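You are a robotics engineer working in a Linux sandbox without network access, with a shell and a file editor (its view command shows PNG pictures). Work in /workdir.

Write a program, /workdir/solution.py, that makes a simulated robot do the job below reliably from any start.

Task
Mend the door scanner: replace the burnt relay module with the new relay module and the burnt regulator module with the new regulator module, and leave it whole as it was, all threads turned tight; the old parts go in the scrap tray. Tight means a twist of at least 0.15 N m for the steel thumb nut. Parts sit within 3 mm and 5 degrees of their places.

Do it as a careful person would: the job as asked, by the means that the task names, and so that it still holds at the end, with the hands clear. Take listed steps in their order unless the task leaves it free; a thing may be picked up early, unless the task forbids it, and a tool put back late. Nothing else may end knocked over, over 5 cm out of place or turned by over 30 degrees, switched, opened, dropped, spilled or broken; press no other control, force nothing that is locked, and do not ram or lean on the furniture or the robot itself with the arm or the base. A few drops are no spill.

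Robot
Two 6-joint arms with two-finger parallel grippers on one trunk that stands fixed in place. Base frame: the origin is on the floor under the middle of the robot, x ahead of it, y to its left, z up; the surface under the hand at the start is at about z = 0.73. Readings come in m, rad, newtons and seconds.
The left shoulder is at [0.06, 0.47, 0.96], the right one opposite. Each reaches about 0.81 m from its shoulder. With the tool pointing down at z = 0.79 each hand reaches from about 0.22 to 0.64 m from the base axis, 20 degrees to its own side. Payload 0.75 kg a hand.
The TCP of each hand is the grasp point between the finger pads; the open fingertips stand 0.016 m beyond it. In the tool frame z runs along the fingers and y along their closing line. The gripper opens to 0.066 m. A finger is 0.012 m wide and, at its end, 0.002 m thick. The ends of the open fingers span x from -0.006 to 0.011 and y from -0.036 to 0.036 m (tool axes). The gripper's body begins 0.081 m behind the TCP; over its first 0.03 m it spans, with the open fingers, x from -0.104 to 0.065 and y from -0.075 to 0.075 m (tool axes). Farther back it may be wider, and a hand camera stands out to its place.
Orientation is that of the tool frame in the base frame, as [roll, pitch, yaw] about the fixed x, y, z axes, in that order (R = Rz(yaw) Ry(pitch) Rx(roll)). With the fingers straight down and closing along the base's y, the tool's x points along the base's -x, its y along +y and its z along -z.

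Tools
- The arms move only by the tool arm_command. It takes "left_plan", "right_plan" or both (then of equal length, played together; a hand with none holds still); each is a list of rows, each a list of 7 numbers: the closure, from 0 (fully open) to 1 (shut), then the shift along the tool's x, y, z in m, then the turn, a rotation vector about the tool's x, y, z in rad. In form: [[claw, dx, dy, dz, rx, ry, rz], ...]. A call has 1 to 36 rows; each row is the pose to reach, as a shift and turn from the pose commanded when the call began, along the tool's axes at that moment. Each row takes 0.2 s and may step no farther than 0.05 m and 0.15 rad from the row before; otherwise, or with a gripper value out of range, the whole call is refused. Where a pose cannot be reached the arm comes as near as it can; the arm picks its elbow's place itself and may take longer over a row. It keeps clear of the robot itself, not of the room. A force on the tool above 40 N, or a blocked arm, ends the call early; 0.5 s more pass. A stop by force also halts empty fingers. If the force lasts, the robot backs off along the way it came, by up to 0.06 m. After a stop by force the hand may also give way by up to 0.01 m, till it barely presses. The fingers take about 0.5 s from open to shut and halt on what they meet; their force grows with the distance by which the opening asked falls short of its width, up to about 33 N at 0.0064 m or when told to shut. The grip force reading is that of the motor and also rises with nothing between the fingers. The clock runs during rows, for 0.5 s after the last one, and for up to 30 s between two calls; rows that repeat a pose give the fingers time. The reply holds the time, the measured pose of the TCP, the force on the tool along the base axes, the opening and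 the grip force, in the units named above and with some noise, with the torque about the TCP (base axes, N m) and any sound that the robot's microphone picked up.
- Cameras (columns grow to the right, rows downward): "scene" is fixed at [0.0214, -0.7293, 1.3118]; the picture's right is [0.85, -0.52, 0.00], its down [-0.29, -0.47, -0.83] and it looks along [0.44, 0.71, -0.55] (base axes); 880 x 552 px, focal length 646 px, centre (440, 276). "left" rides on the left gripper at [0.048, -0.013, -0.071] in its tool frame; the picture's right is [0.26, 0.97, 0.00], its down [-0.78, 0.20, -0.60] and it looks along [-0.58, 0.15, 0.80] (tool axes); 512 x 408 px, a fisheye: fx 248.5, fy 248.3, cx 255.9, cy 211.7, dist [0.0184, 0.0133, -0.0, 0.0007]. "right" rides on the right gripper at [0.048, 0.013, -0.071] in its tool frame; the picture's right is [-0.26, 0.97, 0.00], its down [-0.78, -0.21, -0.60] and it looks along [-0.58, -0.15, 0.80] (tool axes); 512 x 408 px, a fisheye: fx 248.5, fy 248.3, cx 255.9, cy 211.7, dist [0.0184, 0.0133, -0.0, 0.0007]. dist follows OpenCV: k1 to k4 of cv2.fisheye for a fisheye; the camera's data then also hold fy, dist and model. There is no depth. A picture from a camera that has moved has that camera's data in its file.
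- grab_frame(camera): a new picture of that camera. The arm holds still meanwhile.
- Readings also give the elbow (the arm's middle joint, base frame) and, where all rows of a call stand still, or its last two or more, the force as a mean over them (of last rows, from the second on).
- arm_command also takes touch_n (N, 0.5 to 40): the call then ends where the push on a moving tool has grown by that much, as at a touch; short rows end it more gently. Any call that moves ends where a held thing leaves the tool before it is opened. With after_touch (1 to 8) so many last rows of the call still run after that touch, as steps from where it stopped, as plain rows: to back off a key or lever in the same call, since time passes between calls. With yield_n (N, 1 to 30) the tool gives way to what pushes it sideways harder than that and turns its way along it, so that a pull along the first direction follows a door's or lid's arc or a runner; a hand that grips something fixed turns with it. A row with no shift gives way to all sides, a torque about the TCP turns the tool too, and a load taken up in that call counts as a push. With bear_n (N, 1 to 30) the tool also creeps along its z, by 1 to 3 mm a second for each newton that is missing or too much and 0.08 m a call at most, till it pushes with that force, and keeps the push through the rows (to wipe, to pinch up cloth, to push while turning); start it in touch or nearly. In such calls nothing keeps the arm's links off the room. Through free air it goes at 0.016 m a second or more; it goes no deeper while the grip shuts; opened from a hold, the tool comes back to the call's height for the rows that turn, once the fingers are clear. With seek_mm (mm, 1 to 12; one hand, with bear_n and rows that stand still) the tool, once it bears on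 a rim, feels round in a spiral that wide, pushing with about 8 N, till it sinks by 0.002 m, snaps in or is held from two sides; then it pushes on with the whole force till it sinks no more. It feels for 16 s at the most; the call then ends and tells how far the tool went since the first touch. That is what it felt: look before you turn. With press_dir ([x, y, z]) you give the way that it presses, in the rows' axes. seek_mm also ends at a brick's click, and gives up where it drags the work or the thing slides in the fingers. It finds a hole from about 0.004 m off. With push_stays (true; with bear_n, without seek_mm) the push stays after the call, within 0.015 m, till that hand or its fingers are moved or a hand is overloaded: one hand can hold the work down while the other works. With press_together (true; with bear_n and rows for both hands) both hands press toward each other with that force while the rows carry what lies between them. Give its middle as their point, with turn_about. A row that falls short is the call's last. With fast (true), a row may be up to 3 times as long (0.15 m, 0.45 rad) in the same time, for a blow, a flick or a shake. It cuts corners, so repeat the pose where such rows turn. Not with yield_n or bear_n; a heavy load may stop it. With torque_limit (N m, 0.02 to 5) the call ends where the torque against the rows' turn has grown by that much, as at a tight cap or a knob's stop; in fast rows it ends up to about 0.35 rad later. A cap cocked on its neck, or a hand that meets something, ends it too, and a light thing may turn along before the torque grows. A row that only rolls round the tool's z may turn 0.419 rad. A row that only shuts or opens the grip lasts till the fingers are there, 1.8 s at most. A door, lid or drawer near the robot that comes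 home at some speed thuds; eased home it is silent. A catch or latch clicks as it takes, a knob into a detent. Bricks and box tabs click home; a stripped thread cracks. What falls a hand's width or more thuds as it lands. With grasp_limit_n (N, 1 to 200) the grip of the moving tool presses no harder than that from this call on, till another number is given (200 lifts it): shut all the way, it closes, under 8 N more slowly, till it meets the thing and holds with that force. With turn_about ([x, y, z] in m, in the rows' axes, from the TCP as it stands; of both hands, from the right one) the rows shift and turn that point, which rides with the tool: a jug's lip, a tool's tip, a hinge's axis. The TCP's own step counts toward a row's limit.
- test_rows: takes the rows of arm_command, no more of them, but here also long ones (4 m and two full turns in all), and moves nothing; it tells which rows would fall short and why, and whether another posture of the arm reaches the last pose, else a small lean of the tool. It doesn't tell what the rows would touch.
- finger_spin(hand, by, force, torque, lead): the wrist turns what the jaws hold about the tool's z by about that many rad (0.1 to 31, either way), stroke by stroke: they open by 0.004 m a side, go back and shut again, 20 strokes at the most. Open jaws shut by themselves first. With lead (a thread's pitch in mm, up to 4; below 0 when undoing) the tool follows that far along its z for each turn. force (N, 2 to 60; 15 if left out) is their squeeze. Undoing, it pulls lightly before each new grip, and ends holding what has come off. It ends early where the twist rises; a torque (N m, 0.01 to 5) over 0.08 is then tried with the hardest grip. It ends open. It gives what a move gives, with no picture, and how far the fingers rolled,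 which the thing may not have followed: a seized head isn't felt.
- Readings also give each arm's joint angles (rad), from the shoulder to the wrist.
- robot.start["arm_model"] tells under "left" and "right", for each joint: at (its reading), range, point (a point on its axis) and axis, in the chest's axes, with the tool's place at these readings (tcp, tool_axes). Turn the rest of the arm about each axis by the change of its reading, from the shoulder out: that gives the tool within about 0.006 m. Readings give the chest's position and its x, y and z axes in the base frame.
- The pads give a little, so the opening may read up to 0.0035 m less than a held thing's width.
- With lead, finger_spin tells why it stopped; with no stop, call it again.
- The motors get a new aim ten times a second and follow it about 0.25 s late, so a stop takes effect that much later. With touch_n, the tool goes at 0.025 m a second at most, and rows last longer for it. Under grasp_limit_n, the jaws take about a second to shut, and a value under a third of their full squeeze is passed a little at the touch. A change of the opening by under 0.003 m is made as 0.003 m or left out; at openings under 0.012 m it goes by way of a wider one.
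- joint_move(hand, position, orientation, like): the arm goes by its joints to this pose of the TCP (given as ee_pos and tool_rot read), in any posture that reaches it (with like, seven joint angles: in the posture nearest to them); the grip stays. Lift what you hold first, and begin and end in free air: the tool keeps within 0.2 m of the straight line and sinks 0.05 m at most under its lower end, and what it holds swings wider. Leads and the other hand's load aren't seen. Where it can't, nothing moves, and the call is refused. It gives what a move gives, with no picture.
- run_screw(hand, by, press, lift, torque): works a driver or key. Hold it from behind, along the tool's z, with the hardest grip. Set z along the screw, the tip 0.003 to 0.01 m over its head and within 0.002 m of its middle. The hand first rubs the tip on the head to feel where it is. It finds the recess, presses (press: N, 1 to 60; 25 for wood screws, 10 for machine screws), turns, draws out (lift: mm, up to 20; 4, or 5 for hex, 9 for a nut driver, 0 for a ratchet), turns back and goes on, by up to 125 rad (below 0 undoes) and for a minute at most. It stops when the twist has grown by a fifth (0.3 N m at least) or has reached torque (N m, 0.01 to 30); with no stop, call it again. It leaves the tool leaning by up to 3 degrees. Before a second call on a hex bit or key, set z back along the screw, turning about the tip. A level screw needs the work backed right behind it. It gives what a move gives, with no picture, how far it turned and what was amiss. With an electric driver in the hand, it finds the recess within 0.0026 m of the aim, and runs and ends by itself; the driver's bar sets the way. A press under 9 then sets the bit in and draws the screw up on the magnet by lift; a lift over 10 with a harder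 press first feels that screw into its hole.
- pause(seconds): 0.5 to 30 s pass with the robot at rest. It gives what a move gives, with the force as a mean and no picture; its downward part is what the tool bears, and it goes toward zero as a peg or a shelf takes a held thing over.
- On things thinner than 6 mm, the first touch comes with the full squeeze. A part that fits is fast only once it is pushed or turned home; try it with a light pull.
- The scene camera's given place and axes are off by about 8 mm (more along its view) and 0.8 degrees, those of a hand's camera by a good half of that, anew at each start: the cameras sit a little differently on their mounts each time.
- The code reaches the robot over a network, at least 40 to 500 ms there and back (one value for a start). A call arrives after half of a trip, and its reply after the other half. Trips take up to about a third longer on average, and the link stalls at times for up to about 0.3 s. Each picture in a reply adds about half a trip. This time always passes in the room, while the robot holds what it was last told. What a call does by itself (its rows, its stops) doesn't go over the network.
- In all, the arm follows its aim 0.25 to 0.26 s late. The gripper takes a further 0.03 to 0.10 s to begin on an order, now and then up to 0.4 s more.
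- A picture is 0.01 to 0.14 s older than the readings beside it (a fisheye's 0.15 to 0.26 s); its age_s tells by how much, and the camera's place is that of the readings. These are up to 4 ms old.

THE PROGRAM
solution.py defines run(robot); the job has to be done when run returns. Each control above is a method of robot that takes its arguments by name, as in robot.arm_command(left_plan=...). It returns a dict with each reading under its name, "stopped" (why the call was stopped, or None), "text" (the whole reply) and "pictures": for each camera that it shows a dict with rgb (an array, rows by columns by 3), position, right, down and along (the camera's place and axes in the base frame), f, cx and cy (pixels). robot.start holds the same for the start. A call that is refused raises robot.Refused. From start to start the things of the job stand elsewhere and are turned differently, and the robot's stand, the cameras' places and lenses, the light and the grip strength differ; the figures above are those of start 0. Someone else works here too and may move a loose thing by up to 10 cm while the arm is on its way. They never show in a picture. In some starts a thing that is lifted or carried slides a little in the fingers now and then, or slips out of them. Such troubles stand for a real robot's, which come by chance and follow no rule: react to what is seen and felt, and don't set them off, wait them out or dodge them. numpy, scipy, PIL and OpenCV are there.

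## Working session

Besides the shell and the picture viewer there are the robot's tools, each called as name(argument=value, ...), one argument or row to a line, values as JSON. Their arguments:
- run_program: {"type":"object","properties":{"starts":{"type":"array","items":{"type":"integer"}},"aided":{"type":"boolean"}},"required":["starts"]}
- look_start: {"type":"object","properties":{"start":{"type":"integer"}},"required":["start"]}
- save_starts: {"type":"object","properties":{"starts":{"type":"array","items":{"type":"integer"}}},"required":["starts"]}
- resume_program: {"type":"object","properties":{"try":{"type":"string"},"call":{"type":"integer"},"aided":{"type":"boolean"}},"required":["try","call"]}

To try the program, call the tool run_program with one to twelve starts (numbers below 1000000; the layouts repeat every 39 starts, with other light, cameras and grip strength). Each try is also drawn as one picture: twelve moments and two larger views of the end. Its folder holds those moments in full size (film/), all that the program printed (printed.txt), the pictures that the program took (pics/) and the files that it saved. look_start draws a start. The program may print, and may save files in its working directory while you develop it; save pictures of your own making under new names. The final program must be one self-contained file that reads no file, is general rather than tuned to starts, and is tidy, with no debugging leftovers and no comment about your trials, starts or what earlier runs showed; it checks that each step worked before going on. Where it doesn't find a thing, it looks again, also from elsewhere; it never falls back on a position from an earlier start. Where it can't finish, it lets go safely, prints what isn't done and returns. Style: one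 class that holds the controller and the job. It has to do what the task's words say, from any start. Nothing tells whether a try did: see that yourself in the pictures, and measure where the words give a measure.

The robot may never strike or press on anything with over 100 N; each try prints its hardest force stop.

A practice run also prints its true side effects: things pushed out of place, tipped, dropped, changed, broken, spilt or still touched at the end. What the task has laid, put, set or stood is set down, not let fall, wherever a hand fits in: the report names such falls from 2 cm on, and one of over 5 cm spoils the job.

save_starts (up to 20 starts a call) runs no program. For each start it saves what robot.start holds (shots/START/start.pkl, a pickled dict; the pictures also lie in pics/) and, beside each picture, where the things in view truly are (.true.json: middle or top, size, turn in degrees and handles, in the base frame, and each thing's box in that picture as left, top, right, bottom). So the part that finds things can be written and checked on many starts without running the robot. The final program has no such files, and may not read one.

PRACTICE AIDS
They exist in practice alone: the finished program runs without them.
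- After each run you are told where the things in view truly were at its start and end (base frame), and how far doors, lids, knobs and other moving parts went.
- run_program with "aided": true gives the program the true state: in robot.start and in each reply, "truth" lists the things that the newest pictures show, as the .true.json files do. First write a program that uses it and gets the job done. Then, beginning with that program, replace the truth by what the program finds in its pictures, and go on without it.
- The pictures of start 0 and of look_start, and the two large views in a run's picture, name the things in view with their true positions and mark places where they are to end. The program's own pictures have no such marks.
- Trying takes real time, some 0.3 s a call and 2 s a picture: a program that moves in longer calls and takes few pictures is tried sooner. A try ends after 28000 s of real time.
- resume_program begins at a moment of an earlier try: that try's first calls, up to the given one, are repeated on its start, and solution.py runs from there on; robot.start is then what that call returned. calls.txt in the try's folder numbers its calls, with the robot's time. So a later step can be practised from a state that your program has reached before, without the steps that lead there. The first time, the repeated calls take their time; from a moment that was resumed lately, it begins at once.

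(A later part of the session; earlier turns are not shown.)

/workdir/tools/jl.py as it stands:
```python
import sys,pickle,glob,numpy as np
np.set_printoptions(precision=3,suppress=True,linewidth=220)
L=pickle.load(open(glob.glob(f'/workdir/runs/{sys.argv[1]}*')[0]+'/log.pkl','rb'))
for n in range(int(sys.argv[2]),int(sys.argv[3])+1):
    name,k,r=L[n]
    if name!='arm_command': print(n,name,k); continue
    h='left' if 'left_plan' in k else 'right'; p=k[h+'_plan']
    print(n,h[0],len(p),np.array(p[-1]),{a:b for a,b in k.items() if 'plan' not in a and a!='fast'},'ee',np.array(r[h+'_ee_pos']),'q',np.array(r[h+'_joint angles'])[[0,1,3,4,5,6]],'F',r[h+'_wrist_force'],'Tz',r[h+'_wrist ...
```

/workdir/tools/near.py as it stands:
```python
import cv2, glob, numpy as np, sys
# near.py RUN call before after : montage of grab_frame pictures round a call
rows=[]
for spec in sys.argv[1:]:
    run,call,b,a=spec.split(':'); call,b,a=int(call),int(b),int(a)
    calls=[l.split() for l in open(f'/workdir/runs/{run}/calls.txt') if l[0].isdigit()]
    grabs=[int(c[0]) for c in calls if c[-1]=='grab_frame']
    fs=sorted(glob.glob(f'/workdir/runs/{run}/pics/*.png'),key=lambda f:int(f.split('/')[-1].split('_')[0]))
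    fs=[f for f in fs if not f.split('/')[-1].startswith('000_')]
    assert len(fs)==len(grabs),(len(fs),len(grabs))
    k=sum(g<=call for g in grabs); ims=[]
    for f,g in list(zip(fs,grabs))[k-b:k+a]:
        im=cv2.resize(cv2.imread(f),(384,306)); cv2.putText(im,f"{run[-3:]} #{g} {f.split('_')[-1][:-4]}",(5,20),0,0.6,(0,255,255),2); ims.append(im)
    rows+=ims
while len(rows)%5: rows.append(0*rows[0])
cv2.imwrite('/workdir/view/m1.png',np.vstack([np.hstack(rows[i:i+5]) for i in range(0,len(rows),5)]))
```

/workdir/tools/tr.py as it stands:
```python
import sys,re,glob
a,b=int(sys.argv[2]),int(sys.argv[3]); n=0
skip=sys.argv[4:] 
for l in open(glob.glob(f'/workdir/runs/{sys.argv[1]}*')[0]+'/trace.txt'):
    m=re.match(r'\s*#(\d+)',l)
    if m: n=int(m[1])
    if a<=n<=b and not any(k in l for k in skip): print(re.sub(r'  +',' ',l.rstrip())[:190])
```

run_program(
  starts=[116,117,118,119,120,121,122,123],
  aided=true,
)

```text
start 116: the program ran to its end; ended at 1735 s after 1067 calls; force stops 0; side effects: none; picture: runs/061_start116/film.png
truly, at the start (base frame, m): scanner cover middle [0.419, -0.015, 0.774], turned -90.0 degrees; new relay module middle [0.35, 0.161, 0.753], turned -113.0 degrees; new regulator module middle [0.316, 0.314, 0.753], turned -92.0 degrees; steel thumb nut middle [0.418, 0.051, 0.808], turned -90.0 degrees; steel thumb nut middle [0.419, -0.081, 0.808], turned -90.0 degrees; door scrap top [0.329, -0.315, 0.745], turned -90.0 degrees; scrap tray middle [0.329, -0.315, 0.755], turned -90.0 degrees; scanner back plate middle [0.419, -0.015, 0.776], turned -90.0 degrees; grey project board middle [0.406, -0.015, 0.735], turned -90.0 degrees; leaflet middle [0.676, -0.015, 0.863], turned -90.0 degrees
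truly, at the end (base frame, m): scanner cover middle [0.417, -0.016, 0.774], turned -90.0 degrees; steel thumb nut middle [0.417, 0.051, 0.808], turned -138.0 degrees; steel thumb nut middle [0.417, -0.081, 0.808], turned -28.0 degrees; burnt relay module middle [0.329, -0.281, 0.757], turned -90.0 degrees; burnt regulator module middle [0.328, -0.347, 0.757], turned -90.0 degrees; door scrap top [0.329, -0.315, 0.745], turned -90.0 degrees; scrap tray middle [0.329, -0.315, 0.755], turned -90.0 degrees; scanner back plate middle [0.417, -0.015, 0.776], turned -90.0 degrees; grey project board middle [0.406, -0.015, 0.735], turned -90.0 degrees
SUMMARY
#280 Trouble: the cover was DROPPED
#349 Trouble: the coil board was DROPPED
#476 Trouble: the new relay was DROPPED
#1067 The scanner is mended.
END calls 1067 time 1734.8 cpu 218.383429527

start 117: the program ran to its end; ended at 1615 s after 1009 calls; force stops 0; side effects: none; picture: runs/061_start117/film.png
truly, at the start (base frame, m): scanner cover middle [0.418, -0.065, 0.774], turned -90.0 degrees; new relay module middle [0.446, 0.095, 0.753], turned -51.0 degrees; new regulator module middle [0.328, 0.154, 0.753], turned -42.0 degrees; steel thumb nut middle [0.419, 0.001, 0.808], turned -90.0 degrees; steel thumb nut middle [0.419, -0.131, 0.808], turned -90.0 degrees; door scrap top [0.329, -0.365, 0.745], turned -90.0 degrees; scanner back plate middle [0.418, -0.065, 0.776], turned -90.0 degrees; grey project board middle [0.406, -0.065, 0.735], turned -90.0 degrees; scrap tray middle [0.329, -0.365, 0.755], turned -90.0 degrees; leaflet middle [0.681, -0.052, 0.863], turned -92.0 degrees
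truly, at the end (base frame, m): scanner cover middle [0.416, -0.063, 0.774], turned -90.0 degrees; steel thumb nut middle [0.416, 0.003, 0.808], turned -91.0 degrees; steel thumb nut middle [0.417, -0.129, 0.808], turned -72.0 degrees; burnt relay module middle [0.33, -0.332, 0.757], turned -91.0 degrees; burnt regulator module middle [0.329, -0.398, 0.757], turned -180.0 degrees; door scrap top [0.329, -0.365, 0.745], turned -90.0 degrees; scrap tray middle [0.329, -0.365, 0.755], turned -90.0 degrees; scanner back plate middle [0.417, -0.063, 0.776], turned -90.0 degrees; grey project board middle [0.406, -0.065, 0.735], turned -90.0 degrees; leaflet middle [0.681, -0.052, 0.863], turned -92.0 degrees; blue plug middle [0.424, 0.692, 0.736], turned 90.0 degrees
SUMMARY
#294 Trouble: the cover was DROPPED
#504 Trouble: the burnt regulator was DROPPED
#745 Trouble: the left nut was DROPPED
#1009 The scanner is mended.
END calls 1009 time 1615.4 cpu 193.20410230599998

start 118: the program ran to its end; ended at 1553 s after 985 calls; force stops 0; side effects: none; picture: runs/061_start118/film.png
truly, at the start (base frame, m): scanner cover middle [0.468, -0.065, 0.774], turned -90.0 degrees; new relay module middle [0.325, 0.13, 0.753], turned 20.0 degrees; new regulator module middle [0.474, 0.167, 0.753], turned -123.0 degrees; steel thumb nut middle [0.468, 0.001, 0.808], turned -90.0 degrees; steel thumb nut middle [0.468, -0.131, 0.808], turned -90.0 degrees; door scrap top [0.379, -0.365, 0.745], turned -90.0 degrees; scrap tray middle [0.379, -0.365, 0.755], turned -90.0 degrees; scanner back plate middle [0.468, -0.065, 0.776], turned -90.0 degrees; grey project board middle [0.456, -0.065, 0.735], turned -90.0 degrees; leaflet middle [0.737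, -0.081, 0.863], turned -90.0 degrees
truly, at the end (base frame, m): scanner cover middle [0.469, -0.063, 0.774], turned -89.0 degrees; steel thumb nut middle [0.467, 0.002, 0.808], turned -101.0 degrees; steel thumb nut middle [0.47, -0.13, 0.808], turned 45.0 degrees; burnt relay module middle [0.378, -0.332, 0.757], turned 180.0 degrees; burnt regulator module middle [0.378, -0.399, 0.757], turned -90.0 degrees; door scrap top [0.379, -0.365, 0.745], turned -90.0 degrees; scrap tray middle [0.379, -0.365, 0.755], turned -90.0 degrees; scanner back plate middle [0.469, -0.064, 0.776], turned -89.0 degrees; grey project board middle [0.456, -0.065, 0.735], turned -90.0 degrees
SUMMARY
#336 Trouble: the coil board was DROPPED
#411 Trouble: the burnt relay was DROPPED
#828 Trouble: the right nut was DROPPED
#985 The scanner is mended.
END calls 985 time 1552.7 cpu 182.533162687

start 119: the program ran to its end; ended at 1606 s after 1002 calls; force stops 0; side effects: none; picture: runs/061_start119/film.png
truly, at the start (base frame, m): scanner cover middle [0.418, -0.115, 0.774], turned -90.0 degrees; new relay module middle [0.392, 0.037, 0.753], turned 49.0 degrees; new regulator module middle [0.341, 0.181, 0.753], turned 126.0 degrees; steel thumb nut middle [0.418, -0.049, 0.808], turned -90.0 degrees; steel thumb nut middle [0.418, -0.181, 0.808], turned -90.0 degrees; door scrap top [0.329, -0.415, 0.745], turned -90.0 degrees; scanner back plate middle [0.418, -0.115, 0.776], turned -90.0 degrees; grey project board middle [0.406, -0.115, 0.735], turned -90.0 degrees; scrap tray middle [0.329, -0.415, 0.755], turned -90.0 degrees; leaflet middle [0.682, -0.102, 0.863], turned -91.0 degrees
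truly, at the end (base frame, m): scanner cover middle [0.42, -0.112, 0.774], turned -89.0 degrees; steel thumb nut middle [0.419, -0.046, 0.808], turned -137.0 degrees; steel thumb nut middle [0.422, -0.178, 0.808], turned 144.0 degrees; burnt relay module middle [0.328, -0.382, 0.757], turned 0.0 degrees; burnt regulator module middle [0.331, -0.447, 0.757], turned -90.0 degrees; door scrap top [0.329, -0.415, 0.745], turned -90.0 degrees; scrap tray middle [0.329, -0.415, 0.755], turned -90.0 degrees; scanner back plate middle [0.42, -0.112, 0.776], turned -89.0 degrees; grey project board middle [0.406, -0.115, 0.735], turned -90.0 degrees; leaflet middle [0.682, -0.102, 0.863], turned -91.0 degrees; blue plug middle [0.424, 0.642, 0.736], turned 90.0 degrees
SUMMARY
#201 Trouble: the left nut was DROPPED
#322 Trouble: the right nut was DROPPED
#446 Trouble: the burnt relay was DROPPED
#1002 The scanner is mended.
END calls 1002 time 1606.1 cpu 186.62760101

start 120: the program ran to its end; ended at 2972 s after 1061 calls; force stops 1, the hardest at 45 N; side effects: none; picture: runs/061_start120/film.png
truly, at the start (base frame, m): scanner cover middle [0.418, -0.015, 0.774], turned -90.0 degrees; new relay module middle [0.419, 0.154, 0.753], turned 164.0 degrees; new regulator module middle [0.27, 0.307, 0.753], turned -100.0 degrees; steel thumb nut middle [0.418, 0.051, 0.808], turned -90.0 degrees; steel thumb nut middle [0.418, -0.081, 0.808], turned -90.0 degrees; door scrap top [0.329, -0.315, 0.745], turned -90.0 degrees; scanner back plate middle [0.418, -0.015, 0.776], turned -90.0 degrees; grey project board middle [0.406, -0.015, 0.735], turned -90.0 degrees; scrap tray middle [0.329, -0.315, 0.755], turned -90.0 degrees; leaflet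 middle [0.676, -0.015, 0.863], turned -90.0 degrees
truly, at the end (base frame, m): module clamp middle [0.27, -0.001, 0.76], turned -91.0 degrees; coil board middle [0.506, 0.119, 0.748], turned -90.0 degrees; scanner cover middle [0.492, -0.113, 0.768], turned -91.0 degrees; new relay module middle [0.419, 0.154, 0.753], turned 164.0 degrees; new regulator module middle [0.27, 0.307, 0.753], turned -100.0 degrees; steel thumb nut middle [0.335, 0.169, 0.748], turned 162.0 degrees; steel thumb nut middle [0.368, -0.172, 0.748], turned 146.0 degrees; burnt relay module middle [0.334, -0.279, 0.757], turned 3.0 degrees; burnt regulator module middle [0.372, -0.035, 0.763], turned -92.0 degrees; door scrap top [0.332, -0.315, 0.745], turned -89.0 degrees; scrap tray middle [0.332, -0.315, 0.755], turned -89.0 degrees; scanner back plate middle [0.373, -0.006, 0.776], turned -92.0 degrees; grey project board middle [0.406, -0.015, 0.735], turned -90.0 degrees
SUMMARY
#331 Trouble: the coil board was DROPPED
#444 Trouble: the burnt relay was DROPPED
#479 Trouble: the right hand was stopped: stopped in row 2 (right hand): the force on the tool passed its limit at 45 N (the readings are from after the st
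#622 Trouble: can't find the burnt relay
#711 Trouble: can't find the burnt relay
#797 Trouble: can't find the burnt relay
#885 Trouble: can't find the burnt relay
#966 Trouble: can't find the burnt relay
#1056 Trouble: can't find the burnt relay
#1061 Not done: put the burnt relay in the tray; plug in the new relay; put the burnt regulator in the tray; plug in the new regulator; put the clamp back; 
END calls 1061 time 2971.4 cpu 1278.678908364

start 121: the program ran to its end; ended at 1669 s after 1084 calls; force stops 0; side effects: none; picture: runs/061_start121/film.png
truly, at the start (base frame, m): scanner cover middle [0.518, 0.085, 0.774], turned -90.0 degrees; new relay module middle [0.358, 0.172, 0.753], turned -166.0 degrees; new regulator module middle [0.384, 0.42, 0.753], turned -19.0 degrees; steel thumb nut middle [0.518, 0.151, 0.808], turned -90.0 degrees; steel thumb nut middle [0.518, 0.019, 0.808], turned -90.0 degrees; door scrap top [0.429, -0.215, 0.745], turned -90.0 degrees; scrap tray middle [0.429, -0.215, 0.755], turned -90.0 degrees; scanner back plate middle [0.518, 0.085, 0.776], turned -90.0 degrees; grey project board middle [0.506, 0.085, 0.735], turned -90.0 degrees; leaflet middle [0.78, 0.101, 0.863], turned -89.0 degrees
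truly, at the end (base frame, m): scanner cover middle [0.518, 0.077, 0.774], turned -90.0 degrees; steel thumb nut middle [0.519, 0.144, 0.808], turned -92.0 degrees; steel thumb nut middle [0.518, 0.012, 0.808], turned 146.0 degrees; burnt relay module middle [0.428, -0.181, 0.757], turned -91.0 degrees; burnt regulator module middle [0.428, -0.245, 0.757], turned -90.0 degrees; door scrap top [0.426, -0.215, 0.745], turned -90.0 degrees; scrap tray middle [0.426, -0.215, 0.755], turned -90.0 degrees; grey project board middle [0.506, 0.085, 0.735], turned -90.0 degrees; scanner back plate middle [0.518, 0.078, 0.776], turned -90.0 degrees
SUMMARY
#526 Trouble: the new regulator was DROPPED
#671 Trouble: the coil board was DROPPED
#795 Trouble: the left nut was DROPPED
#1084 The scanner is mended.
END calls 1084 time 1668.7 cpu 211.34776597

start 122: the program ran to its end; ended at 3537 s after 1420 calls; force stops 0; side effects: none; picture: runs/061_start122/film.png
truly, at the start (base frame, m): scanner cover middle [0.418, 0.035, 0.774], turned -90.0 degrees; new relay module middle [0.348, 0.215, 0.753], turned -127.0 degrees; new regulator module middle [0.442, 0.264, 0.753], turned -52.0 degrees; steel thumb nut middle [0.418, 0.101, 0.808], turned -90.0 degrees; steel thumb nut middle [0.419, -0.031, 0.808], turned -90.0 degrees; door scrap top [0.329, -0.265, 0.745], turned -90.0 degrees; scanner back plate middle [0.418, 0.035, 0.776], turned -90.0 degrees; grey project board middle [0.406, 0.035, 0.735], turned -90.0 degrees; scrap tray middle [0.329, -0.265, 0.755], turned -90.0 degrees; leaflet middle [0.676, 0.035, 0.863], turned -90.0 degrees
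truly, at the end (base frame, m): scanner cover middle [0.418, 0.038, 0.774], turned -89.0 degrees; steel thumb nut middle [0.416, 0.103, 0.808], turned 34.0 degrees; steel thumb nut middle [0.418, -0.029, 0.808], turned -16.0 degrees; burnt relay module middle [0.33, -0.23, 0.757], turned -90.0 degrees; burnt regulator module middle [0.331, -0.295, 0.757], turned -90.0 degrees; door scrap top [0.329, -0.265, 0.745], turned -90.0 degrees; scrap tray middle [0.329, -0.265, 0.755], turned -90.0 degrees; scanner back plate middle [0.417, 0.037, 0.776], turned -89.0 degrees; grey project board middle [0.406, 0.035, 0.735], turned -90.0 degrees
SUMMARY
#165 Trouble: the left nut was DROPPED
#242 Trouble: can't find the left nut
#316 Trouble: can't find the left nut
#377 Trouble: can't find the left nut
#442 Trouble: can't find the left nut
#510 Trouble: can't find the left nut
#724 Trouble: the cover was DROPPED
#754 Trouble: the cover has slipped out of the fingers
#784 Trouble: the cover has slipped out of the fingers
#1057 Trouble: the clamp was DROPPED
#1420 The scanner is mended.
END calls 1420 time 3537.2 cpu 1647.596898264

start 123: the program ran to its end; ended at 1674 s after 1046 calls; force stops 0; side effects: none; picture: runs/061_start123/film.png
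truly, at the start (base frame, m): scanner cover middle [0.468, 0.035, 0.774], turned -90.0 degrees; new relay module middle [0.466, 0.191, 0.753], turned 155.0 degrees; new regulator module middle [0.31, 0.238, 0.753], turned -49.0 degrees; steel thumb nut middle [0.468, 0.101, 0.808], turned -90.0 degrees; steel thumb nut middle [0.468, -0.031, 0.808], turned -90.0 degrees; door scrap top [0.379, -0.265, 0.745], turned -90.0 degrees; scrap tray middle [0.379, -0.265, 0.755], turned -90.0 degrees; scanner back plate middle [0.468, 0.035, 0.776], turned -90.0 degrees; grey project board middle [0.456, 0.035, 0.735], turned -90.0 degrees
truly, at the end (base frame, m): scanner cover middle [0.466, 0.038, 0.774], turned -90.0 degrees; steel thumb nut middle [0.467, 0.105, 0.808], turned -121.0 degrees; steel thumb nut middle [0.466, -0.027, 0.808], turned -46.0 degrees; burnt relay module middle [0.379, -0.232, 0.757], turned 180.0 degrees; burnt regulator module middle [0.378, -0.297, 0.757], turned -90.0 degrees; door scrap top [0.379, -0.265, 0.745], turned -90.0 degrees; scrap tray middle [0.379, -0.265, 0.755], turned -90.0 degrees; scanner back plate middle [0.466, 0.039, 0.776], turned -90.0 degrees; grey project board middle [0.456, 0.035, 0.735], turned -90.0 degrees
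SUMMARY
#283 Trouble: the cover was DROPPED
#344 Trouble: the coil board was DROPPED
#504 Trouble: the burnt relay was DROPPED
#1046 The scanner is mended.
END calls 1046 time 1674.0 cpu 215.348831418
```

```bash
cd /workdir && ./py tools/tr.py 061_start120 440 580 | cut -c1-230
```

```text
#441 match scanner 0.57 (372.2,-2.5,0.5|-1.2,t0) err[-0.4 3.8 0.5] dyaw 1.0 tilt 0
#441 set_down right burnt relay (332.3,-280.2,4.0|0.7,t0)
#442 INJECT drop burnt relay at (374.4,24.9,84.0|-0.6,t0) row 5 of 8
Trouble: the burnt relay was DROPPED
#444 free_hands
#444 lose burnt relay
#445 grip r 18 () -> 18.0
#447 grip l 57 () -> 57.0
#456 look_over right [ 354. -138. 839.] 0.17 0
#458 guesses burnt relay 6.5s 0.74(313.6,-127.6,15.4|12.8,t101) 0.69(313.0,-127.5,12.5|-167.7,t98) 0.39(181.7,-69.1,0.2|-133.0,t0) 0.38(181.7,-69.0,0.3|46.5,t1)
#458 inspect burnt relay (313.6,-127.6,15.4|12.8,t101)
#458 look_over right [ 324. -126. 755.] 0.073 -1.41
#460 look_over right [ 324. -126. 755.] 0.073 0.99
#462 guesses burnt relay 6.7s 0.60(313.6,-126.8,15.3|13.1,t103) 0.41(315.5,-129.5,17.0|-168.1,t98) 0.36(337.7,-134.5,5.5|13.5,t45) 0.35(340.0,-135.1,7.0|-171.3,t49)
#462 trial 0.68 0.69 r0.53 r0.75 misfit 0.1 (313.6,-126.9,15.3|12.5,t104)
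#462 trial 0.34 0.18 r0.52 r0.56 misfit 5.8 (316.1,-130.6,20.1|-168.5,t98)
#462 trial 0.18 0.29 r0.54 r0.62 misfit 0.4 (336.6,-137.1,5.1|12.3,t46)
#462 trial 0.16 0.20 r0.26 r0.48 misfit 0.6 (328.1,-125.3,6.5|-173.8,t52)
#462 guesses burnt relay 6.8s 0.71(314.1,-127.0,14.5|9.6,t103) 0.63(314.1,-127.0,14.6|-169.8,t103) 0.58(315.6,-126.8,9.0|12.2,t49) 0.57(316.5,-126.6,6.0|-167.7,t48)
#462 trial 0.68 0.68 r0.53 r0.75 misfit 0.1 (313.6,-126.9,15.2|12.1,t104)
#462 trial 0.49 0.29 r0.49 r0.74 misfit 0.3 (313.7,-126.9,15.2|-168.1,t103)
#462 trial 0.51 0.02 r0.51 r0.64 misfit 4.0 (315.4,-126.6,9.2|12.1,t49)
#462 trial 0.51 0.13 r0.53 r0.68 misfit 3.8 (315.6,-126.6,8.6|-167.9,t49)
#462 inspected burnt relay True (313.6,-126.9,15.3|12.5,t104) None err[0.9 3.5 0.5] dyaw 1.5 tilt 103
#462 look_over right [ 332. -313. 741.] 0.13 0
#464 see r scrap tray: ok 0.67 d[0.3 0. 0.9][-0. -0.1 -0. ] (332.1,-313.2,0.0|0.8,t0) err[3.1 1.8 0. ] dyaw 0.8 tilt 0
#468 plan burnt relay 4 goals 0.5s right w48 o66 grasp[4.8 0. 7.4] at(319.4,-125.7,8.8|-169.8,t150) goal(331.7,-286.1,7.0|90.8,t28) hand(331.6,-278.5,11.4|-89.2,t134)
#468 pick burnt relay
#472 see r burnt relay: ok 0.72 d[-0.4 -1.5 -0.1][-0.3 -0.1 -0.2] (313.2,-128.2,15.2|12.0,t104) err[0.5 2.2 0.4] dyaw 1.0 tilt 103
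#473 settle r 1 calls miss[1.3 1.8 1. ][-0.1 0. -0.2]
#474 see r burnt relay: ok 0.74 d[-0.4 -0.4 -0.5][ 0. -0. -0.] (312.8,-128.5,14.8|12.0,t104) err[0.1 1.9 0.1] dyaw 1.0 tilt 103
 #479 STOPPED stopped in row 2 (right hand): the force on the tool passed its limit at 45 N (the readings are from after the stop); the commanded pose is now the measured one
Trouble: the right hand was stopped: stopped in row 2 (right hand): the force on the tool passed its limit at 45 N (the readings are from after the stop); the commanded pose is now the measu
#479 free_hands
#480 grip r 66 () -> 66.0
#488 look_over right [ 332. -313. 741.] 0.13 0
#490 see r scrap tray: ok 0.66 d[-0.1 0.3 0.4][-0. -0. 0.] (331.5,-312.9,0.0|0.8,t0) err[2.5 2.1 0. ] dyaw 0.8 tilt 0
#494 plan burnt relay 4 goals 0.2s right w48 o66 grasp[4.8 0. 7.4] at(318.7,-127.2,8.4|-169.1,t150) goal(331.2,-285.8,7.0|90.8,t28) hand(331.1,-278.1,11.4|-89.2,t134)
#494 pick burnt relay
#498 see r burnt relay: ok 0.7 d[-0.1 0.1 -0.1][-0. -0. -0.1] (312.7,-128.4,14.7|11.8,t104) err[ 0. 2. -0.] dyaw 0.8 tilt 103
#500 settle r 2 calls miss[ 2. -0.3 0.7][-0.1 -0.1 -0. ]
#501 see r burnt relay: ok 0.74 d[-0.1 -0.2 -0. ][ 0. -0. -0.] (312.6,-128.5,14.7|11.9,t104) err[-0.1 1.8 -0.1] dyaw 0.9 tilt 103
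#508 settle r 7 calls miss[0.6 1. 1.5][ 0.6 0.1 -0. ]
#516 settle r 8 calls miss[ 0.5 -0.5 0.6][-0. 0. 0.]
#517 grip r 0 () -> 46.8
#517 set_down right burnt relay (331.2,-285.8,7.0|90.8,t28)
#522 see r burnt relay: ok 0.67 d[-0.2 -0. -0.2][-0.8 -0.1 0. ] (332.8,-284.2,58.5|90.9,t28) err[2.5 2.4 0. ] dyaw 0.9 tilt 27
#524 settle r 2 calls miss[-0.8 -0.4 0.3][-0.3 0.1 0.1]
#525 release right burnt relay None (332.7,-285.1,8.5|90.5,t27)
#527 grip r 65 () -> 59.4
#531 lose burnt relay
#531 look_over right [ 333. -279. 760.] 0.17 0
#533 guesses burnt relay 5.8s 0.22(333.0,-284.1,9.3|90.6,t27) 0.20(477.4,-152.7,57.1|-90.0,t0) 0.18(464.6,-142.3,94.0|0.3,t179) 0.17(333.0,-284.9,8.7|-89.7,t27)
#533 look_over right [ 333. -279. 760.] 0.17 2
#535 guesses burnt relay 6.0s 0.35(197.1,-342.2,0.5|0.3,t1) 0.35(197.1,-342.1,0.6|-179.7,t0) 0.33(186.1,-158.4,0.6|-105.5,t0) 0.32(186.3,-157.9,0.7|74.3,t0)
#535 look_over right [ 333. -279. 760.] 0.17 -2
#538 guesses burnt relay 6.0s 0.31(202.0,-464.6,0.9|-179.8,t1) 0.29(193.2,-457.5,22.5|-100.1,t179) 0.29(201.9,-464.6,0.9|0.3,t0) 0.28(484.2,-95.8,53.6|-89.6,t2)
#538 look_over left [380. 160.] 0.17 0
#541 guesses burnt relay 5.5s 0.38(197.4,-54.5,0.6|0.4,t0) 0.36(197.6,-54.7,0.8|-179.9,t0) 0.34(197.5,-36.6,1.5|0.2,t0) 0.28(201.5,-63.8,25.6|-75.0,t180)
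#541 look_over right [ 380. -160.] 0.17 0
#544 guesses burnt relay 6.0s 0.64(337.4,-282.8,5.5|93.4,t27) 0.40(196.9,-61.3,2.7|180.0,t0) 0.39(333.0,-283.3,4.7|-87.6,t27) 0.39(196.9,-61.4,2.7|-0.1,t0)
#544 inspect burnt relay (337.4,-282.8,5.5|93.4,t27)
#544 look_over right [ 337. -278. 757.] 0.075 -0.559
#546 look_over right [ 337. -278. 757.] 0.075 1.841
#548 guesses burnt relay 5.3s 0.25(346.3,-282.8,16.6|-90.8,t6) 0.23(338.1,-282.4,27.5|-87.0,t32) 0.20(336.2,-289.5,8.5|-89.1,t46) 0.19(336.7,-290.5,7.2|90.5,t47)
#548 trial 0.21 0.03 r0.31 r0.33 misfit 11.3 (346.3,-282.5,17.6|-88.5,t6)
#548 trial 0.06 0.30 r0.32 r0.67 misfit 14.8 (339.4,-276.3,23.3|-86.4,t35)
#548 trial 0.12 0.27 r0.33 r0.67 misfit 0.0 (337.0,-285.4,8.7|-86.5,t48)
#548 trial 0.18 0.36 r0.32 r0.68 misfit 0.0 (336.9,-286.0,8.5|92.9,t48)
#548 guesses burnt relay 4.8s 0.47(336.1,-283.7,3.0|-86.7,t27) 0.46(336.5,-283.9,4.8|90.5,t28) 0.17(310.5,-263.3,38.9|68.6,t178) 0.17(375.6,-263.2,-1.6|-179.1,t1)
#548 trial 0.30 0.09 r0.32 r0.68 misfit 0.0 (336.8,-282.4,6.1|-86.4,t28)
#548 trial 0.28 0.13 r0.32 r0.66 misfit 0.0 (336.8,-283.1,6.7|90.7,t29)
#548 trial 0.20 0.14 r0.06 r0.15 misfit 1.8 (310.5,-263.3,38.9|68.6,t178)
#548 trial 0.09 0.06 r0.17 r0.24 misfit 1.7 (375.6,-263.2,-1.6|-179.1,t1)
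#548 inspected burnt relay False (332.7,-285.1,8.5|90.5,t27) None err[-1.4 -0.6 3.1] dyaw -2.5 tilt 51
#548 look_over left [360. 340.] 0.17 0
#551 guesses burnt relay 5.6s 0.29(279.7,98.5,56.0|24.3,t179) 0.28(271.0,314.9,14.2|167.2,t94) 0.27(270.2,315.0,14.9|-14.9,t94) 0.27(279.6,99.2,53.1|-164.9,t180)
#551 look_over right [ 360. -340.] 0.17 0
#554 guesses burnt relay 5.9s 0.18(337.6,-290.9,12.0|89.9,t95) 0.13(337.1,-289.9,13.5|-90.0,t94) 0.13(333.2,-285.1,8.8|90.8,t27) 0.12(333.0,-285.3,8.4|-89.4,t27)
#554 look_over left [500. 200.] 0.17 0
#557 guesses burnt relay 5.5s 0.30(386.4,49.4,50.7|-10.9,t172) 0.25(383.2,17.9,51.2|64.8,t177) 0.22(385.9,17.2,50.9|-75.1,t179) 0.21(386.5,50.4,53.6|-167.6,t179)
#557 look_over right [ 500. -200.] 0.17 0
#560 guesses burnt relay 6.6s 0.20(372.8,25.5,17.7|-1.4,t0) 0.18(492.9,-147.1,61.1|89.9,t1) 0.18(373.7,25.7,17.2|179.5,t0) 0.16(491.8,-146.8,61.0|-90.0,t1)
#560 look_over left [280. 100.] 0.17 0
#563 guesses burnt relay 5.6s 0.36(183.5,86.3,0.3|-179.7,t1) 0.32(183.2,86.5,0.9|0.2,t0) 0.30(395.0,154.9,27.9|-104.6,t1) 0.26(185.4,83.4,25.5|-29.1,t180)
#563 look_over right [ 280. -100.] 0.17 0
#566 guesses burnt relay 5.2s 0.49(332.1,-284.3,4.1|93.7,t26) 0.41(331.9,-284.6,5.1|-87.3,t27) 0.34(183.8,-96.5,-0.4|179.9,t2) 0.31(183.7,-96.3,0.5|0.7,t0)
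#566 inspect burnt relay (332.1,-284.3,4.1|93.7,t26)
#566 look_over right [ 332. -279. 755.] 0.075 -0.409
#568 look_over right [ 332. -279. 755.] 0.075 1.991
#570 guesses burnt relay 6.1s 0.24(390.0,-317.1,-12.3|-179.1,t5) 0.23(333.1,-283.6,12.7|-89.3,t28) 0.21(334.6,-283.4,13.4|89.0,t28) 0.21(389.2,-316.6,-8.7|-1.7,t4)
#570 trial 0.25 0.01 r0.20 r0.09 misfit 13.2 (390.0,-317.1,-12.3|-179.1,t6)
#570 trial 0.12 0.27 r0.40 r0.67 misfit 2.1 (336.6,-281.4,9.2|-87.5,t29)
#570 trial 0.07 0.30 r0.40 r0.69 misfit 2.6 (336.8,-281.5,9.7|92.1,t30)
#570 trial 0.15 0.00 r0.26 r0.08 misfit 9.6 (389.2,-316.6,-8.7|-1.7,t4)
#570 guesses burnt relay 6.3s 0.46(336.2,-284.0,4.5|90.3,t27) 0.43(336.4,-284.2,5.1|-90.5,t27) 0.21(310.0,-263.0,19.2|1.5,t6) 0.18(376.4,-262.1,3.8|-178.9,t2)
#570 trial 0.27 0.09 r0.33 r0.66 misfit 0.0 (336.5,-283.7,5.3|90.5,t29)
#570 trial 0.33 0.13 r0.28 r0.62 misfit 0.0 (336.4,-284.6,4.7|-91.2,t27)
#570 trial 0.25 0.03 r-0.01 r0.17 misfit 0.0 (310.2,-263.0,19.0|1.4,t6)
#570 trial 0.18 0.09 r0.10 r0.23 misfit 0.0 (376.4,-262.1,3.8|-178.9,t2)
#570 inspected burnt relay False (332.7,-285.1,8.5|90.5,t27) None err[-1.4 -0.6 3.1] dyaw -2.5 tilt 51
#570 look_over left [380. 160.] 0.17 2
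#574 guesses burnt relay 6.2s 0.32(290.4,288.7,17.7|-179.7,t94) 0.31(291.4,290.1,17.7|0.4,t94) 0.29(199.8,114.0,0.6|-179.7,t0) 0.28(199.9,114.0,0.4|0.3,t0)
#574 look_over right [ 380. -160.] 0.17 2
#578 guesses burnt relay 6.2s 0.73(336.2,-285.0,5.1|93.3,t27) 0.66(336.2,-284.9,5.2|-86.8,t27) 0.40(197.7,-77.4,0.3|179.8,t1) 0.39(197.7,-77.4,0.3|-0.2,t1)
#578 inspect burnt relay (336.2,-285.0,5.1|93.3,t27)
#578 look_over right [ 336. -280. 756.] 0.075 -1.747
```

```bash
cd /workdir && ./py tools/near.py 061_start120:548:10:5 061_start120:479:3:2; ./py tools/jl.py 061_start120 474 480 | cut -c1-250
```

```text
474 grab_frame {'camera': 'right'}
475 r 4 [ 0.     0.001 -0.     0.024  0.001  0.001  0.004] {} ee [ 0.338 -0.125  0.787] q [ 0.749  0.829  1.302  0.328  1.438 -2.726] F [4.7, -1.8, 25.1] Tz -0.14 w 0.0651 
476 r 2 [ 0.    -0.002  0.002  0.008  0.005 -0.018 -0.007] {} ee [ 0.337 -0.124  0.786] q [ 0.745  0.824  1.316  0.344  1.422 -2.735] F [5.6, -1.3, 27.3] Tz -0.22 w 0.0654 
477 r 2 [ 0.    -0.001  0.001  0.007 -0.001 -0.009  0.008] {} ee [ 0.336 -0.124  0.785] q [ 0.744  0.822  1.325  0.354  1.414 -2.742] F [9.3, 0.4, 33.1] Tz -0.29 w 0.0657 
478 r 2 [ 0.    -0.001  0.002  0.006 -0.007 -0.009  0.006] {} ee [ 0.334 -0.123  0.784] q [ 0.742  0.817  1.339  0.365  1.398 -2.751] F [10.2, 1.2, 38.0] Tz -0.27 w 0.0657 
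479 r 2 [ 0.    -0.001  0.002  0.005 -0.009 -0.003  0.004] {} ee [ 0.334 -0.123  0.784] q [ 0.742  0.817  1.34   0.367  1.396 -2.763] F [-1.0, -0.6, -0.2] Tz -0.06 w 0.066 stopped in row 2 (right hand):
480 r 2 [ 0. -0. -0. -0.  0.  0.  0.] {'grasp_limit_n': 200} ee [ 0.334 -0.123  0.784] q [ 0.742  0.817  1.34   0.367  1.396 -2.761] F [0.1, 0.0, 0.5] Tz -0.05 w 0.066 
```

View /workdir/view/m1.png

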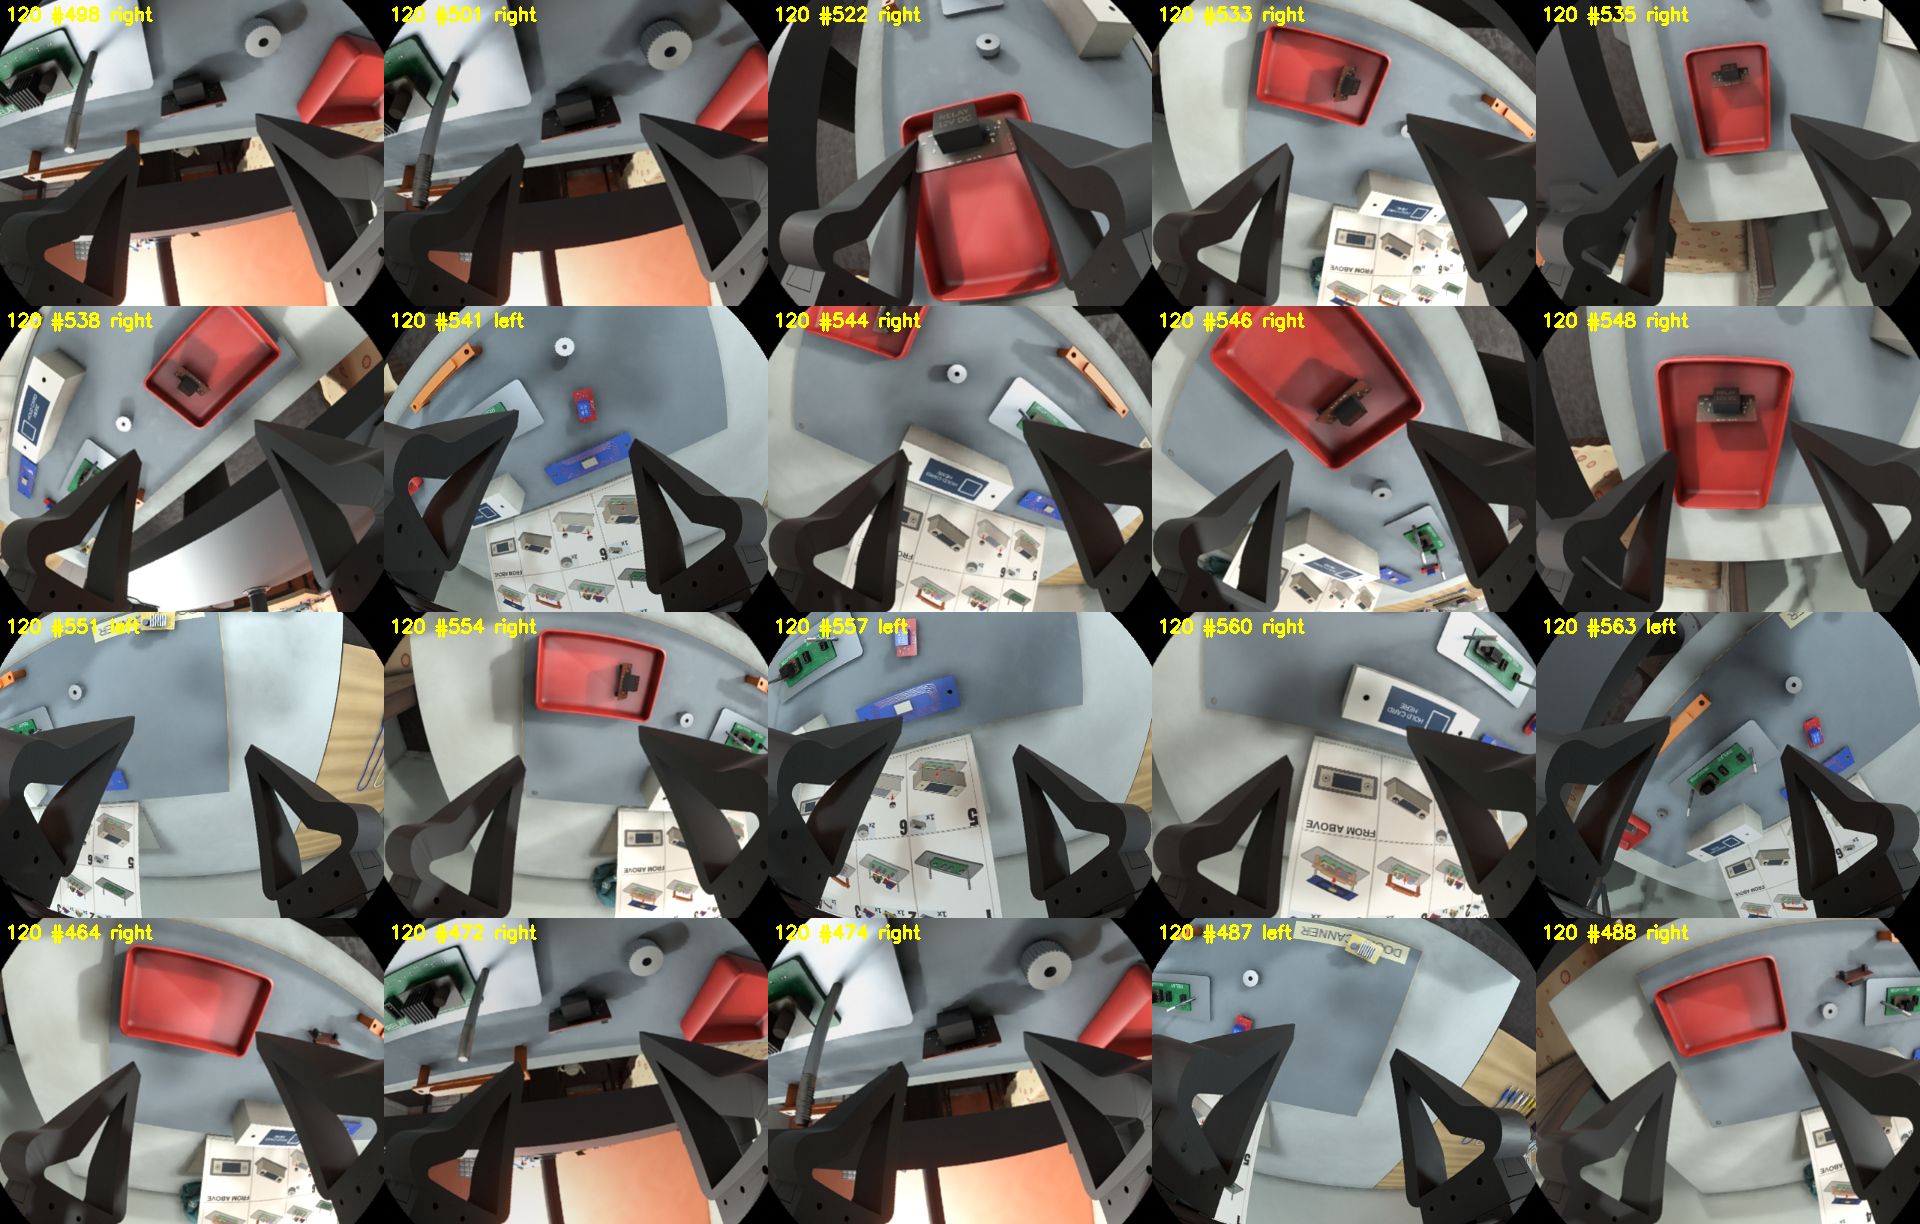

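```bash
cd /workdir && grep -h "slipped" runs/0[2-5]*/printed.txt | sed 's/.*Trouble: //' | sort | uniq -c; ./py tools/tr.py 061_start122 160 245 | cut -c1-200 | head -70; grep -n "inspected left nut" runs/061_start122/trace.txt | cut -c1-160
```

```text
      7 the coil board has slipped out of the fingers
      5 the cover has slipped out of the fingers
      8 the left nut has slipped out of the fingers
      1 the right nut has slipped out of the fingers
#160 grip l 0 (200,) -> 21.8
#163 match scanner 0.63 (371.3,4.3,-0.3|1.3,t0) err[ 4.4 -0.8 0.5] dyaw 0.0 tilt 0
#163 set_down left left nut (278.4,168.7,0.0|-55.0,t0)
#163 INJECT drop left nut at (370.6,69.5,86.6|-53.2,t0) row 1 of 8
Trouble: the left nut was DROPPED
#165 free_hands
#165 lose left nut
#166 grip l 18 () -> 18.0
#171 look_over left [325. 118. 834.] 0.17 0
#173 guesses left nut 11.0s 0.25(369.3,67.5,83.6|1.1,t9) 0.16(373.3,-43.4,72.7|-0.1,t93) 0.13(344.5,205.0,12.6|-132.1,t96) 0.00(401.3,-9.1,14.1|0.0,t180)
#173 look_over left [325. 118. 834.] 0.17 2
#175 guesses left nut 11.2s 0.28(346.4,204.9,14.3|-130.4,t94) 0.21(174.8,-76.1,16.3|-76.1,t179) 0.15(361.5,-45.4,76.2|-0.8,t95) 0.13(370.8,68.4,86.7|1.2,t1)
#175 look_over left [325. 118. 834.] 0.17 -2
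#178 guesses left nut 11.0s 0.35(341.5,202.1,14.0|0.1,t4) 0.34(342.6,204.7,24.0|15.1,t175) 0.21(368.0,70.3,60.1|1.0,t7) 0.18(345.8,202.0,10.3|-133.3,t94)
#178 look_over left [380. 160.] 0.17 0
#180 guesses left nut 11.4s 0.36(553.8,155.7,21.8|0.7,t95) 0.34(347.1,206.0,14.3|-129.7,t95) 0.32(343.6,98.3,42.2|-176.3,t178) 0.25(363.9,229.6,40.8|-122.9,t93)
#180 look_over right [ 380. -160.] 0.17 0
#183 guesses left nut 11.3s 0.46(209.2,-72.3,-0.1|-0.0,t1) 0.27(345.5,-71.0,11.8|-0.1,t93) 0.20(371.2,-83.1,17.0|-89.7,t98) 0.19(390.7,-82.9,17.1|-91.1,t98)
#183 inspect left nut (209.2,-72.3,-0.1|-0.0,t1)
#183 look_over right [209. -72. 748.] 0.053 -0.829
#185 look_over right [209. -72. 748.] 0.053 1.571
#187 guesses left nut 4.6s 0.43(182.9,-103.9,16.6|-97.0,t90) 0.35(193.8,-105.2,0.2|-97.4,t91) 0.25(198.4,-99.2,15.4|-91.2,t85) 0.24(200.2,-87.7,16.4|-90.3,t72)
#187 trial 0.53 0.22 r0.30 r-0.02 misfit 30.4 (194.4,-105.0,31.0|-97.4,t89)
#187 trial 0.52 0.17 r0.19 r-0.02 misfit 0.3 (194.3,-105.3,0.4|-97.8,t90)
#187 trial 0.40 0.15 r0.17 r-0.09 misfit 19.0 (200.2,-98.9,18.8|-96.6,t85)
#187 trial 0.34 0.12 r0.17 r-0.11 misfit 19.2 (200.7,-87.7,17.6|-90.8,t73)
#187 guesses left nut 4.8s 0.35(211.4,-69.5,6.3|-14.3,t47) 0.22(193.0,-69.1,6.5|-87.1,t77) 0.17(192.6,-53.7,-2.2|-0.3,t45) 0.17(188.9,-100.4,13.9|-0.4,t90)
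#187 trial 0.33 0.43 r-0.08 r0.35 misfit 10.5 (211.2,-68.8,4.9|-12.2,t46)
#187 trial 0.17 0.00 r0.15 r0.09 misfit 7.7 (193.0,-69.1,6.5|-87.1,t77)
#187 trial 0.37 0.00 r0.00 r-0.01 misfit 3.8 (192.8,-53.7,-2.0|-0.3,t45)
#187 trial 0.24 0.24 r0.08 r0.13 misfit 11.7 (188.1,-101.6,12.3|0.6,t89)
#187 inspected left nut False (325.3,118.5,86.2|-53.8,t0) None err[-33.8 -68.5 82.2] dyaw -53.8 tilt 90
#187 look_over left [360. 340.] 0.17 0
#190 guesses left nut 12.1s 0.43(267.5,332.7,12.6|0.9,t96) 0.32(269.8,278.9,15.5|-86.9,t178) 0.28(271.1,280.5,6.7|0.1,t2) 0.24(438.0,271.0,17.6|-59.6,t93)
#190 look_over right [ 360. -340.] 0.17 0
#193 guesses left nut 11.8s 0.22(329.3,-556.0,15.8|0.3,t96) 0.22(363.6,-212.1,39.5|-160.9,t176) 0.09(284.4,-211.7,38.1|130.3,t172) 0.06(285.6,-212.9,26.2|-0.0,t4)
#193 look_over left [500. 200.] 0.17 0
#196 guesses left nut 11.4s 0.40(606.6,70.9,69.4|30.9,t179) 0.27(441.5,262.3,28.9|0.0,t2) 0.25(453.3,249.1,31.8|0.0,t5) 0.24(442.6,263.0,41.4|-89.4,t176)
#196 look_over right [ 500. -200.] 0.17 0
#199 guesses left nut 10.7s 0.46(603.1,-58.8,59.7|0.1,t2) 0.41(607.3,-54.6,69.4|111.7,t179) 0.32(602.3,-85.4,52.3|-57.5,t92) 0.20(395.0,-87.6,17.4|-93.2,t99)
#199 inspect left nut (603.1,-58.8,59.7|0.1,t2)
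#199 look_over right [603. -59. 808.] 0.113 -0.899
#201 look_over right [603. -59. 808.] 0.113 1.501
#203 guesses left nut 4.6s 0.29(608.4,-42.5,46.3|-106.9,t76) 0.26(604.7,-58.1,32.9|-30.3,t51) 0.22(604.0,-57.7,39.8|-104.7,t75) 0.22(575.5,-61.8,25.4|-88.9,t71)
#203 trial 0.28 0.23 r0.22 r0.22 misfit 4.6 (611.4,-38.1,40.1|-107.1,t77)
#203 trial 0.23 0.26 r0.26 r0.15 misfit 6.3 (601.6,-60.1,37.6|-32.6,t48)
#203 trial 0.31 0.21 r0.20 r0.17 misfit 14.7 (611.3,-52.6,29.5|-104.7,t75)
#203 trial 0.33 0.29 r0.18 r0.12 misfit 16.3 (575.9,-62.3,25.7|-86.6,t73)
#203 guesses left nut 5.2s 0.28(591.4,-64.7,31.9|-134.9,t51) 0.28(612.1,-89.7,50.1|-150.3,t143) 0.25(577.0,-101.3,7.3|0.5,t46) 0.24(612.1,-91.6,47.8|-53.2,t145)
#203 trial 0.43 0.10 r-0.06 r0.18 misfit 3.9 (592.5,-66.0,31.6|-134.4,t52)
#203 trial 0.32 0.00 r0.00 r0.13 misfit 16.5 (611.8,-89.1,49.9|-154.8,t144)
#203 trial 0.22 0.26 r0.22 r0.28 misfit 2.4 (577.1,-101.2,7.9|0.6,t47)
#203 trial 0.41 0.00 r0.00 r0.15 misfit 17.5 (611.3,-91.7,48.6|-61.1,t148)
#203 inspected left nut False (325.3,118.5,86.2|-53.8,t0) None err[-33.8 -68.5 82.2] dyaw -53.8 tilt 90
#203 look_over left [280. 100.] 0.17 0
#207 guesses left nut 11.2s 0.30(339.8,204.7,13.2|-0.1,t4) 0.24(431.6,240.2,20.4|-131.8,t94) 0.19(391.1,15.2,65.8|-0.8,t95) 0.14(343.4,205.8,13.0|-136.2,t92)
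#207 look_over right [ 280. -100.] 0.17 0
#210 guesses left nut 10.4s 0.14(287.7,-189.7,43.2|166.7,t177) 0.13(285.8,-190.8,28.4|0.0,t1) 0.13(369.6,70.0,60.8|1.0,t2) 0.05(289.5,-201.1,11.9|18.2,t177)
#210 look_over left [380. 160.] 0.17 2
#214 guesses left nut 12.1s 0.34(274.8,270.8,1.3|0.0,t2) 0.32(359.0,222.3,12.6|-133.0,t94) 0.29(272.8,390.6,0.8|-0.1,t4) 0.24(349.3,206.6,10.4|-133.6,t93)
#214 look_over right [ 380. -160.] 0.17 2
#218 guesses left nut 13.7s 0.26(361.4,-201.1,11.7|-90.2,t96) 0.21(390.8,-86.8,77.5|-2.5,t178) 0.20(390.6,-86.6,66.2|-0.0,t4) 0.19(362.9,-190.8,42.5|-89.4,t94)
#218 look_over left [360. 340.] 0.17 2
#221 guesses left nut 13.8s 0.40(274.5,396.3,15.0|-89.1,t93) 0.36(271.0,400.1,15.7|-143.7,t176) 0.34(275.0,281.9,2.6|-0.0,t1) 0.32(272.0,399.9,3.8|-0.0,t1)
#221 look_over right [ 360. -340.] 0.17 2
#224 guesses left nut 14.0s 0.43(275.6,-332.2,12.8|70.9,t180) 0.37(173.5,-375.4,17.1|-90.9,t96) 0.18(290.9,-325.5,29.6|0.0,t3) 0.17(362.6,-336.3,19.2|148.9,t174)
#224 look_over left [500. 200.] 0.17 2
#228 guesses left nut 12.2s 0.32(372.2,68.4,70.0|1.1,t7) 0.32(371.8,68.0,69.5|1.0,t8) 0.31(454.7,270.4,40.3|104.8,t171) 0.30(453.0,263.1,29.9|-0.0,t8)
#228 look_over right [ 500. -200.] 0.17 2
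#233 guesses left nut 12.4s 0.15(283.7,-203.8,-4.0|0.0,t5) 0.12(299.6,-199.7,44.8|-83.9,t178) 0.10(305.3,-199.1,24.2|0.0,t8) 0.09(373.4,-197.7,37.7|125.0,t176)
154:#187 inspected left nut False (325.3,118.5,86.2|-53.8,t0) None err[-33.8 -68.5  82.2] dyaw -53.8 tilt 90
176:#203 inspected left nut False (325.3,118.5,86.2|-53.8,t0) None err[-33.8 -68.5  82.2] dyaw -53.8 tilt 90
226:#268 inspected left nut False (325.3,118.5,86.2|-53.8,t0) None err[-33.8 -68.5  82.2] dyaw -53.8 tilt 90
282:#343 inspected left nut False (325.3,118.5,86.2|-53.8,t0) None err[-33.8 -68.5  82.2] dyaw -53.8 tilt 90
346:#418 inspected left nut False (325.3,118.5,86.2|-53.8,t0) None err[-33.8 -68.5  82.2] dyaw -53.8 tilt 90
401:#479 inspected left nut False (325.3,118.5,86.2|-53.8,t0) None err[-33.8 -68.5  82.2] dyaw -53.8 tilt 90
442:#524 inspected left nut False (325.3,118.5,86.2|-53.8,t0) None err[-33.8 -68.5  82.2] dyaw -53.8 tilt 90
472:#551 inspected left nut False (325.3,118.5,86.2|-53.8,t0) None err[-33.8 -68.5  82.2] dyaw -53.8 tilt 90
490:#563 inspected left nut True (372.0,186.2,11.2|0.1,t90) None err[ 6.  -0.8  0.2] dyaw 0.1 tilt 90
```

```bash
cd /workdir && ./py tools/near.py 061_start122:165:2:13
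```

```text
(no output)
```

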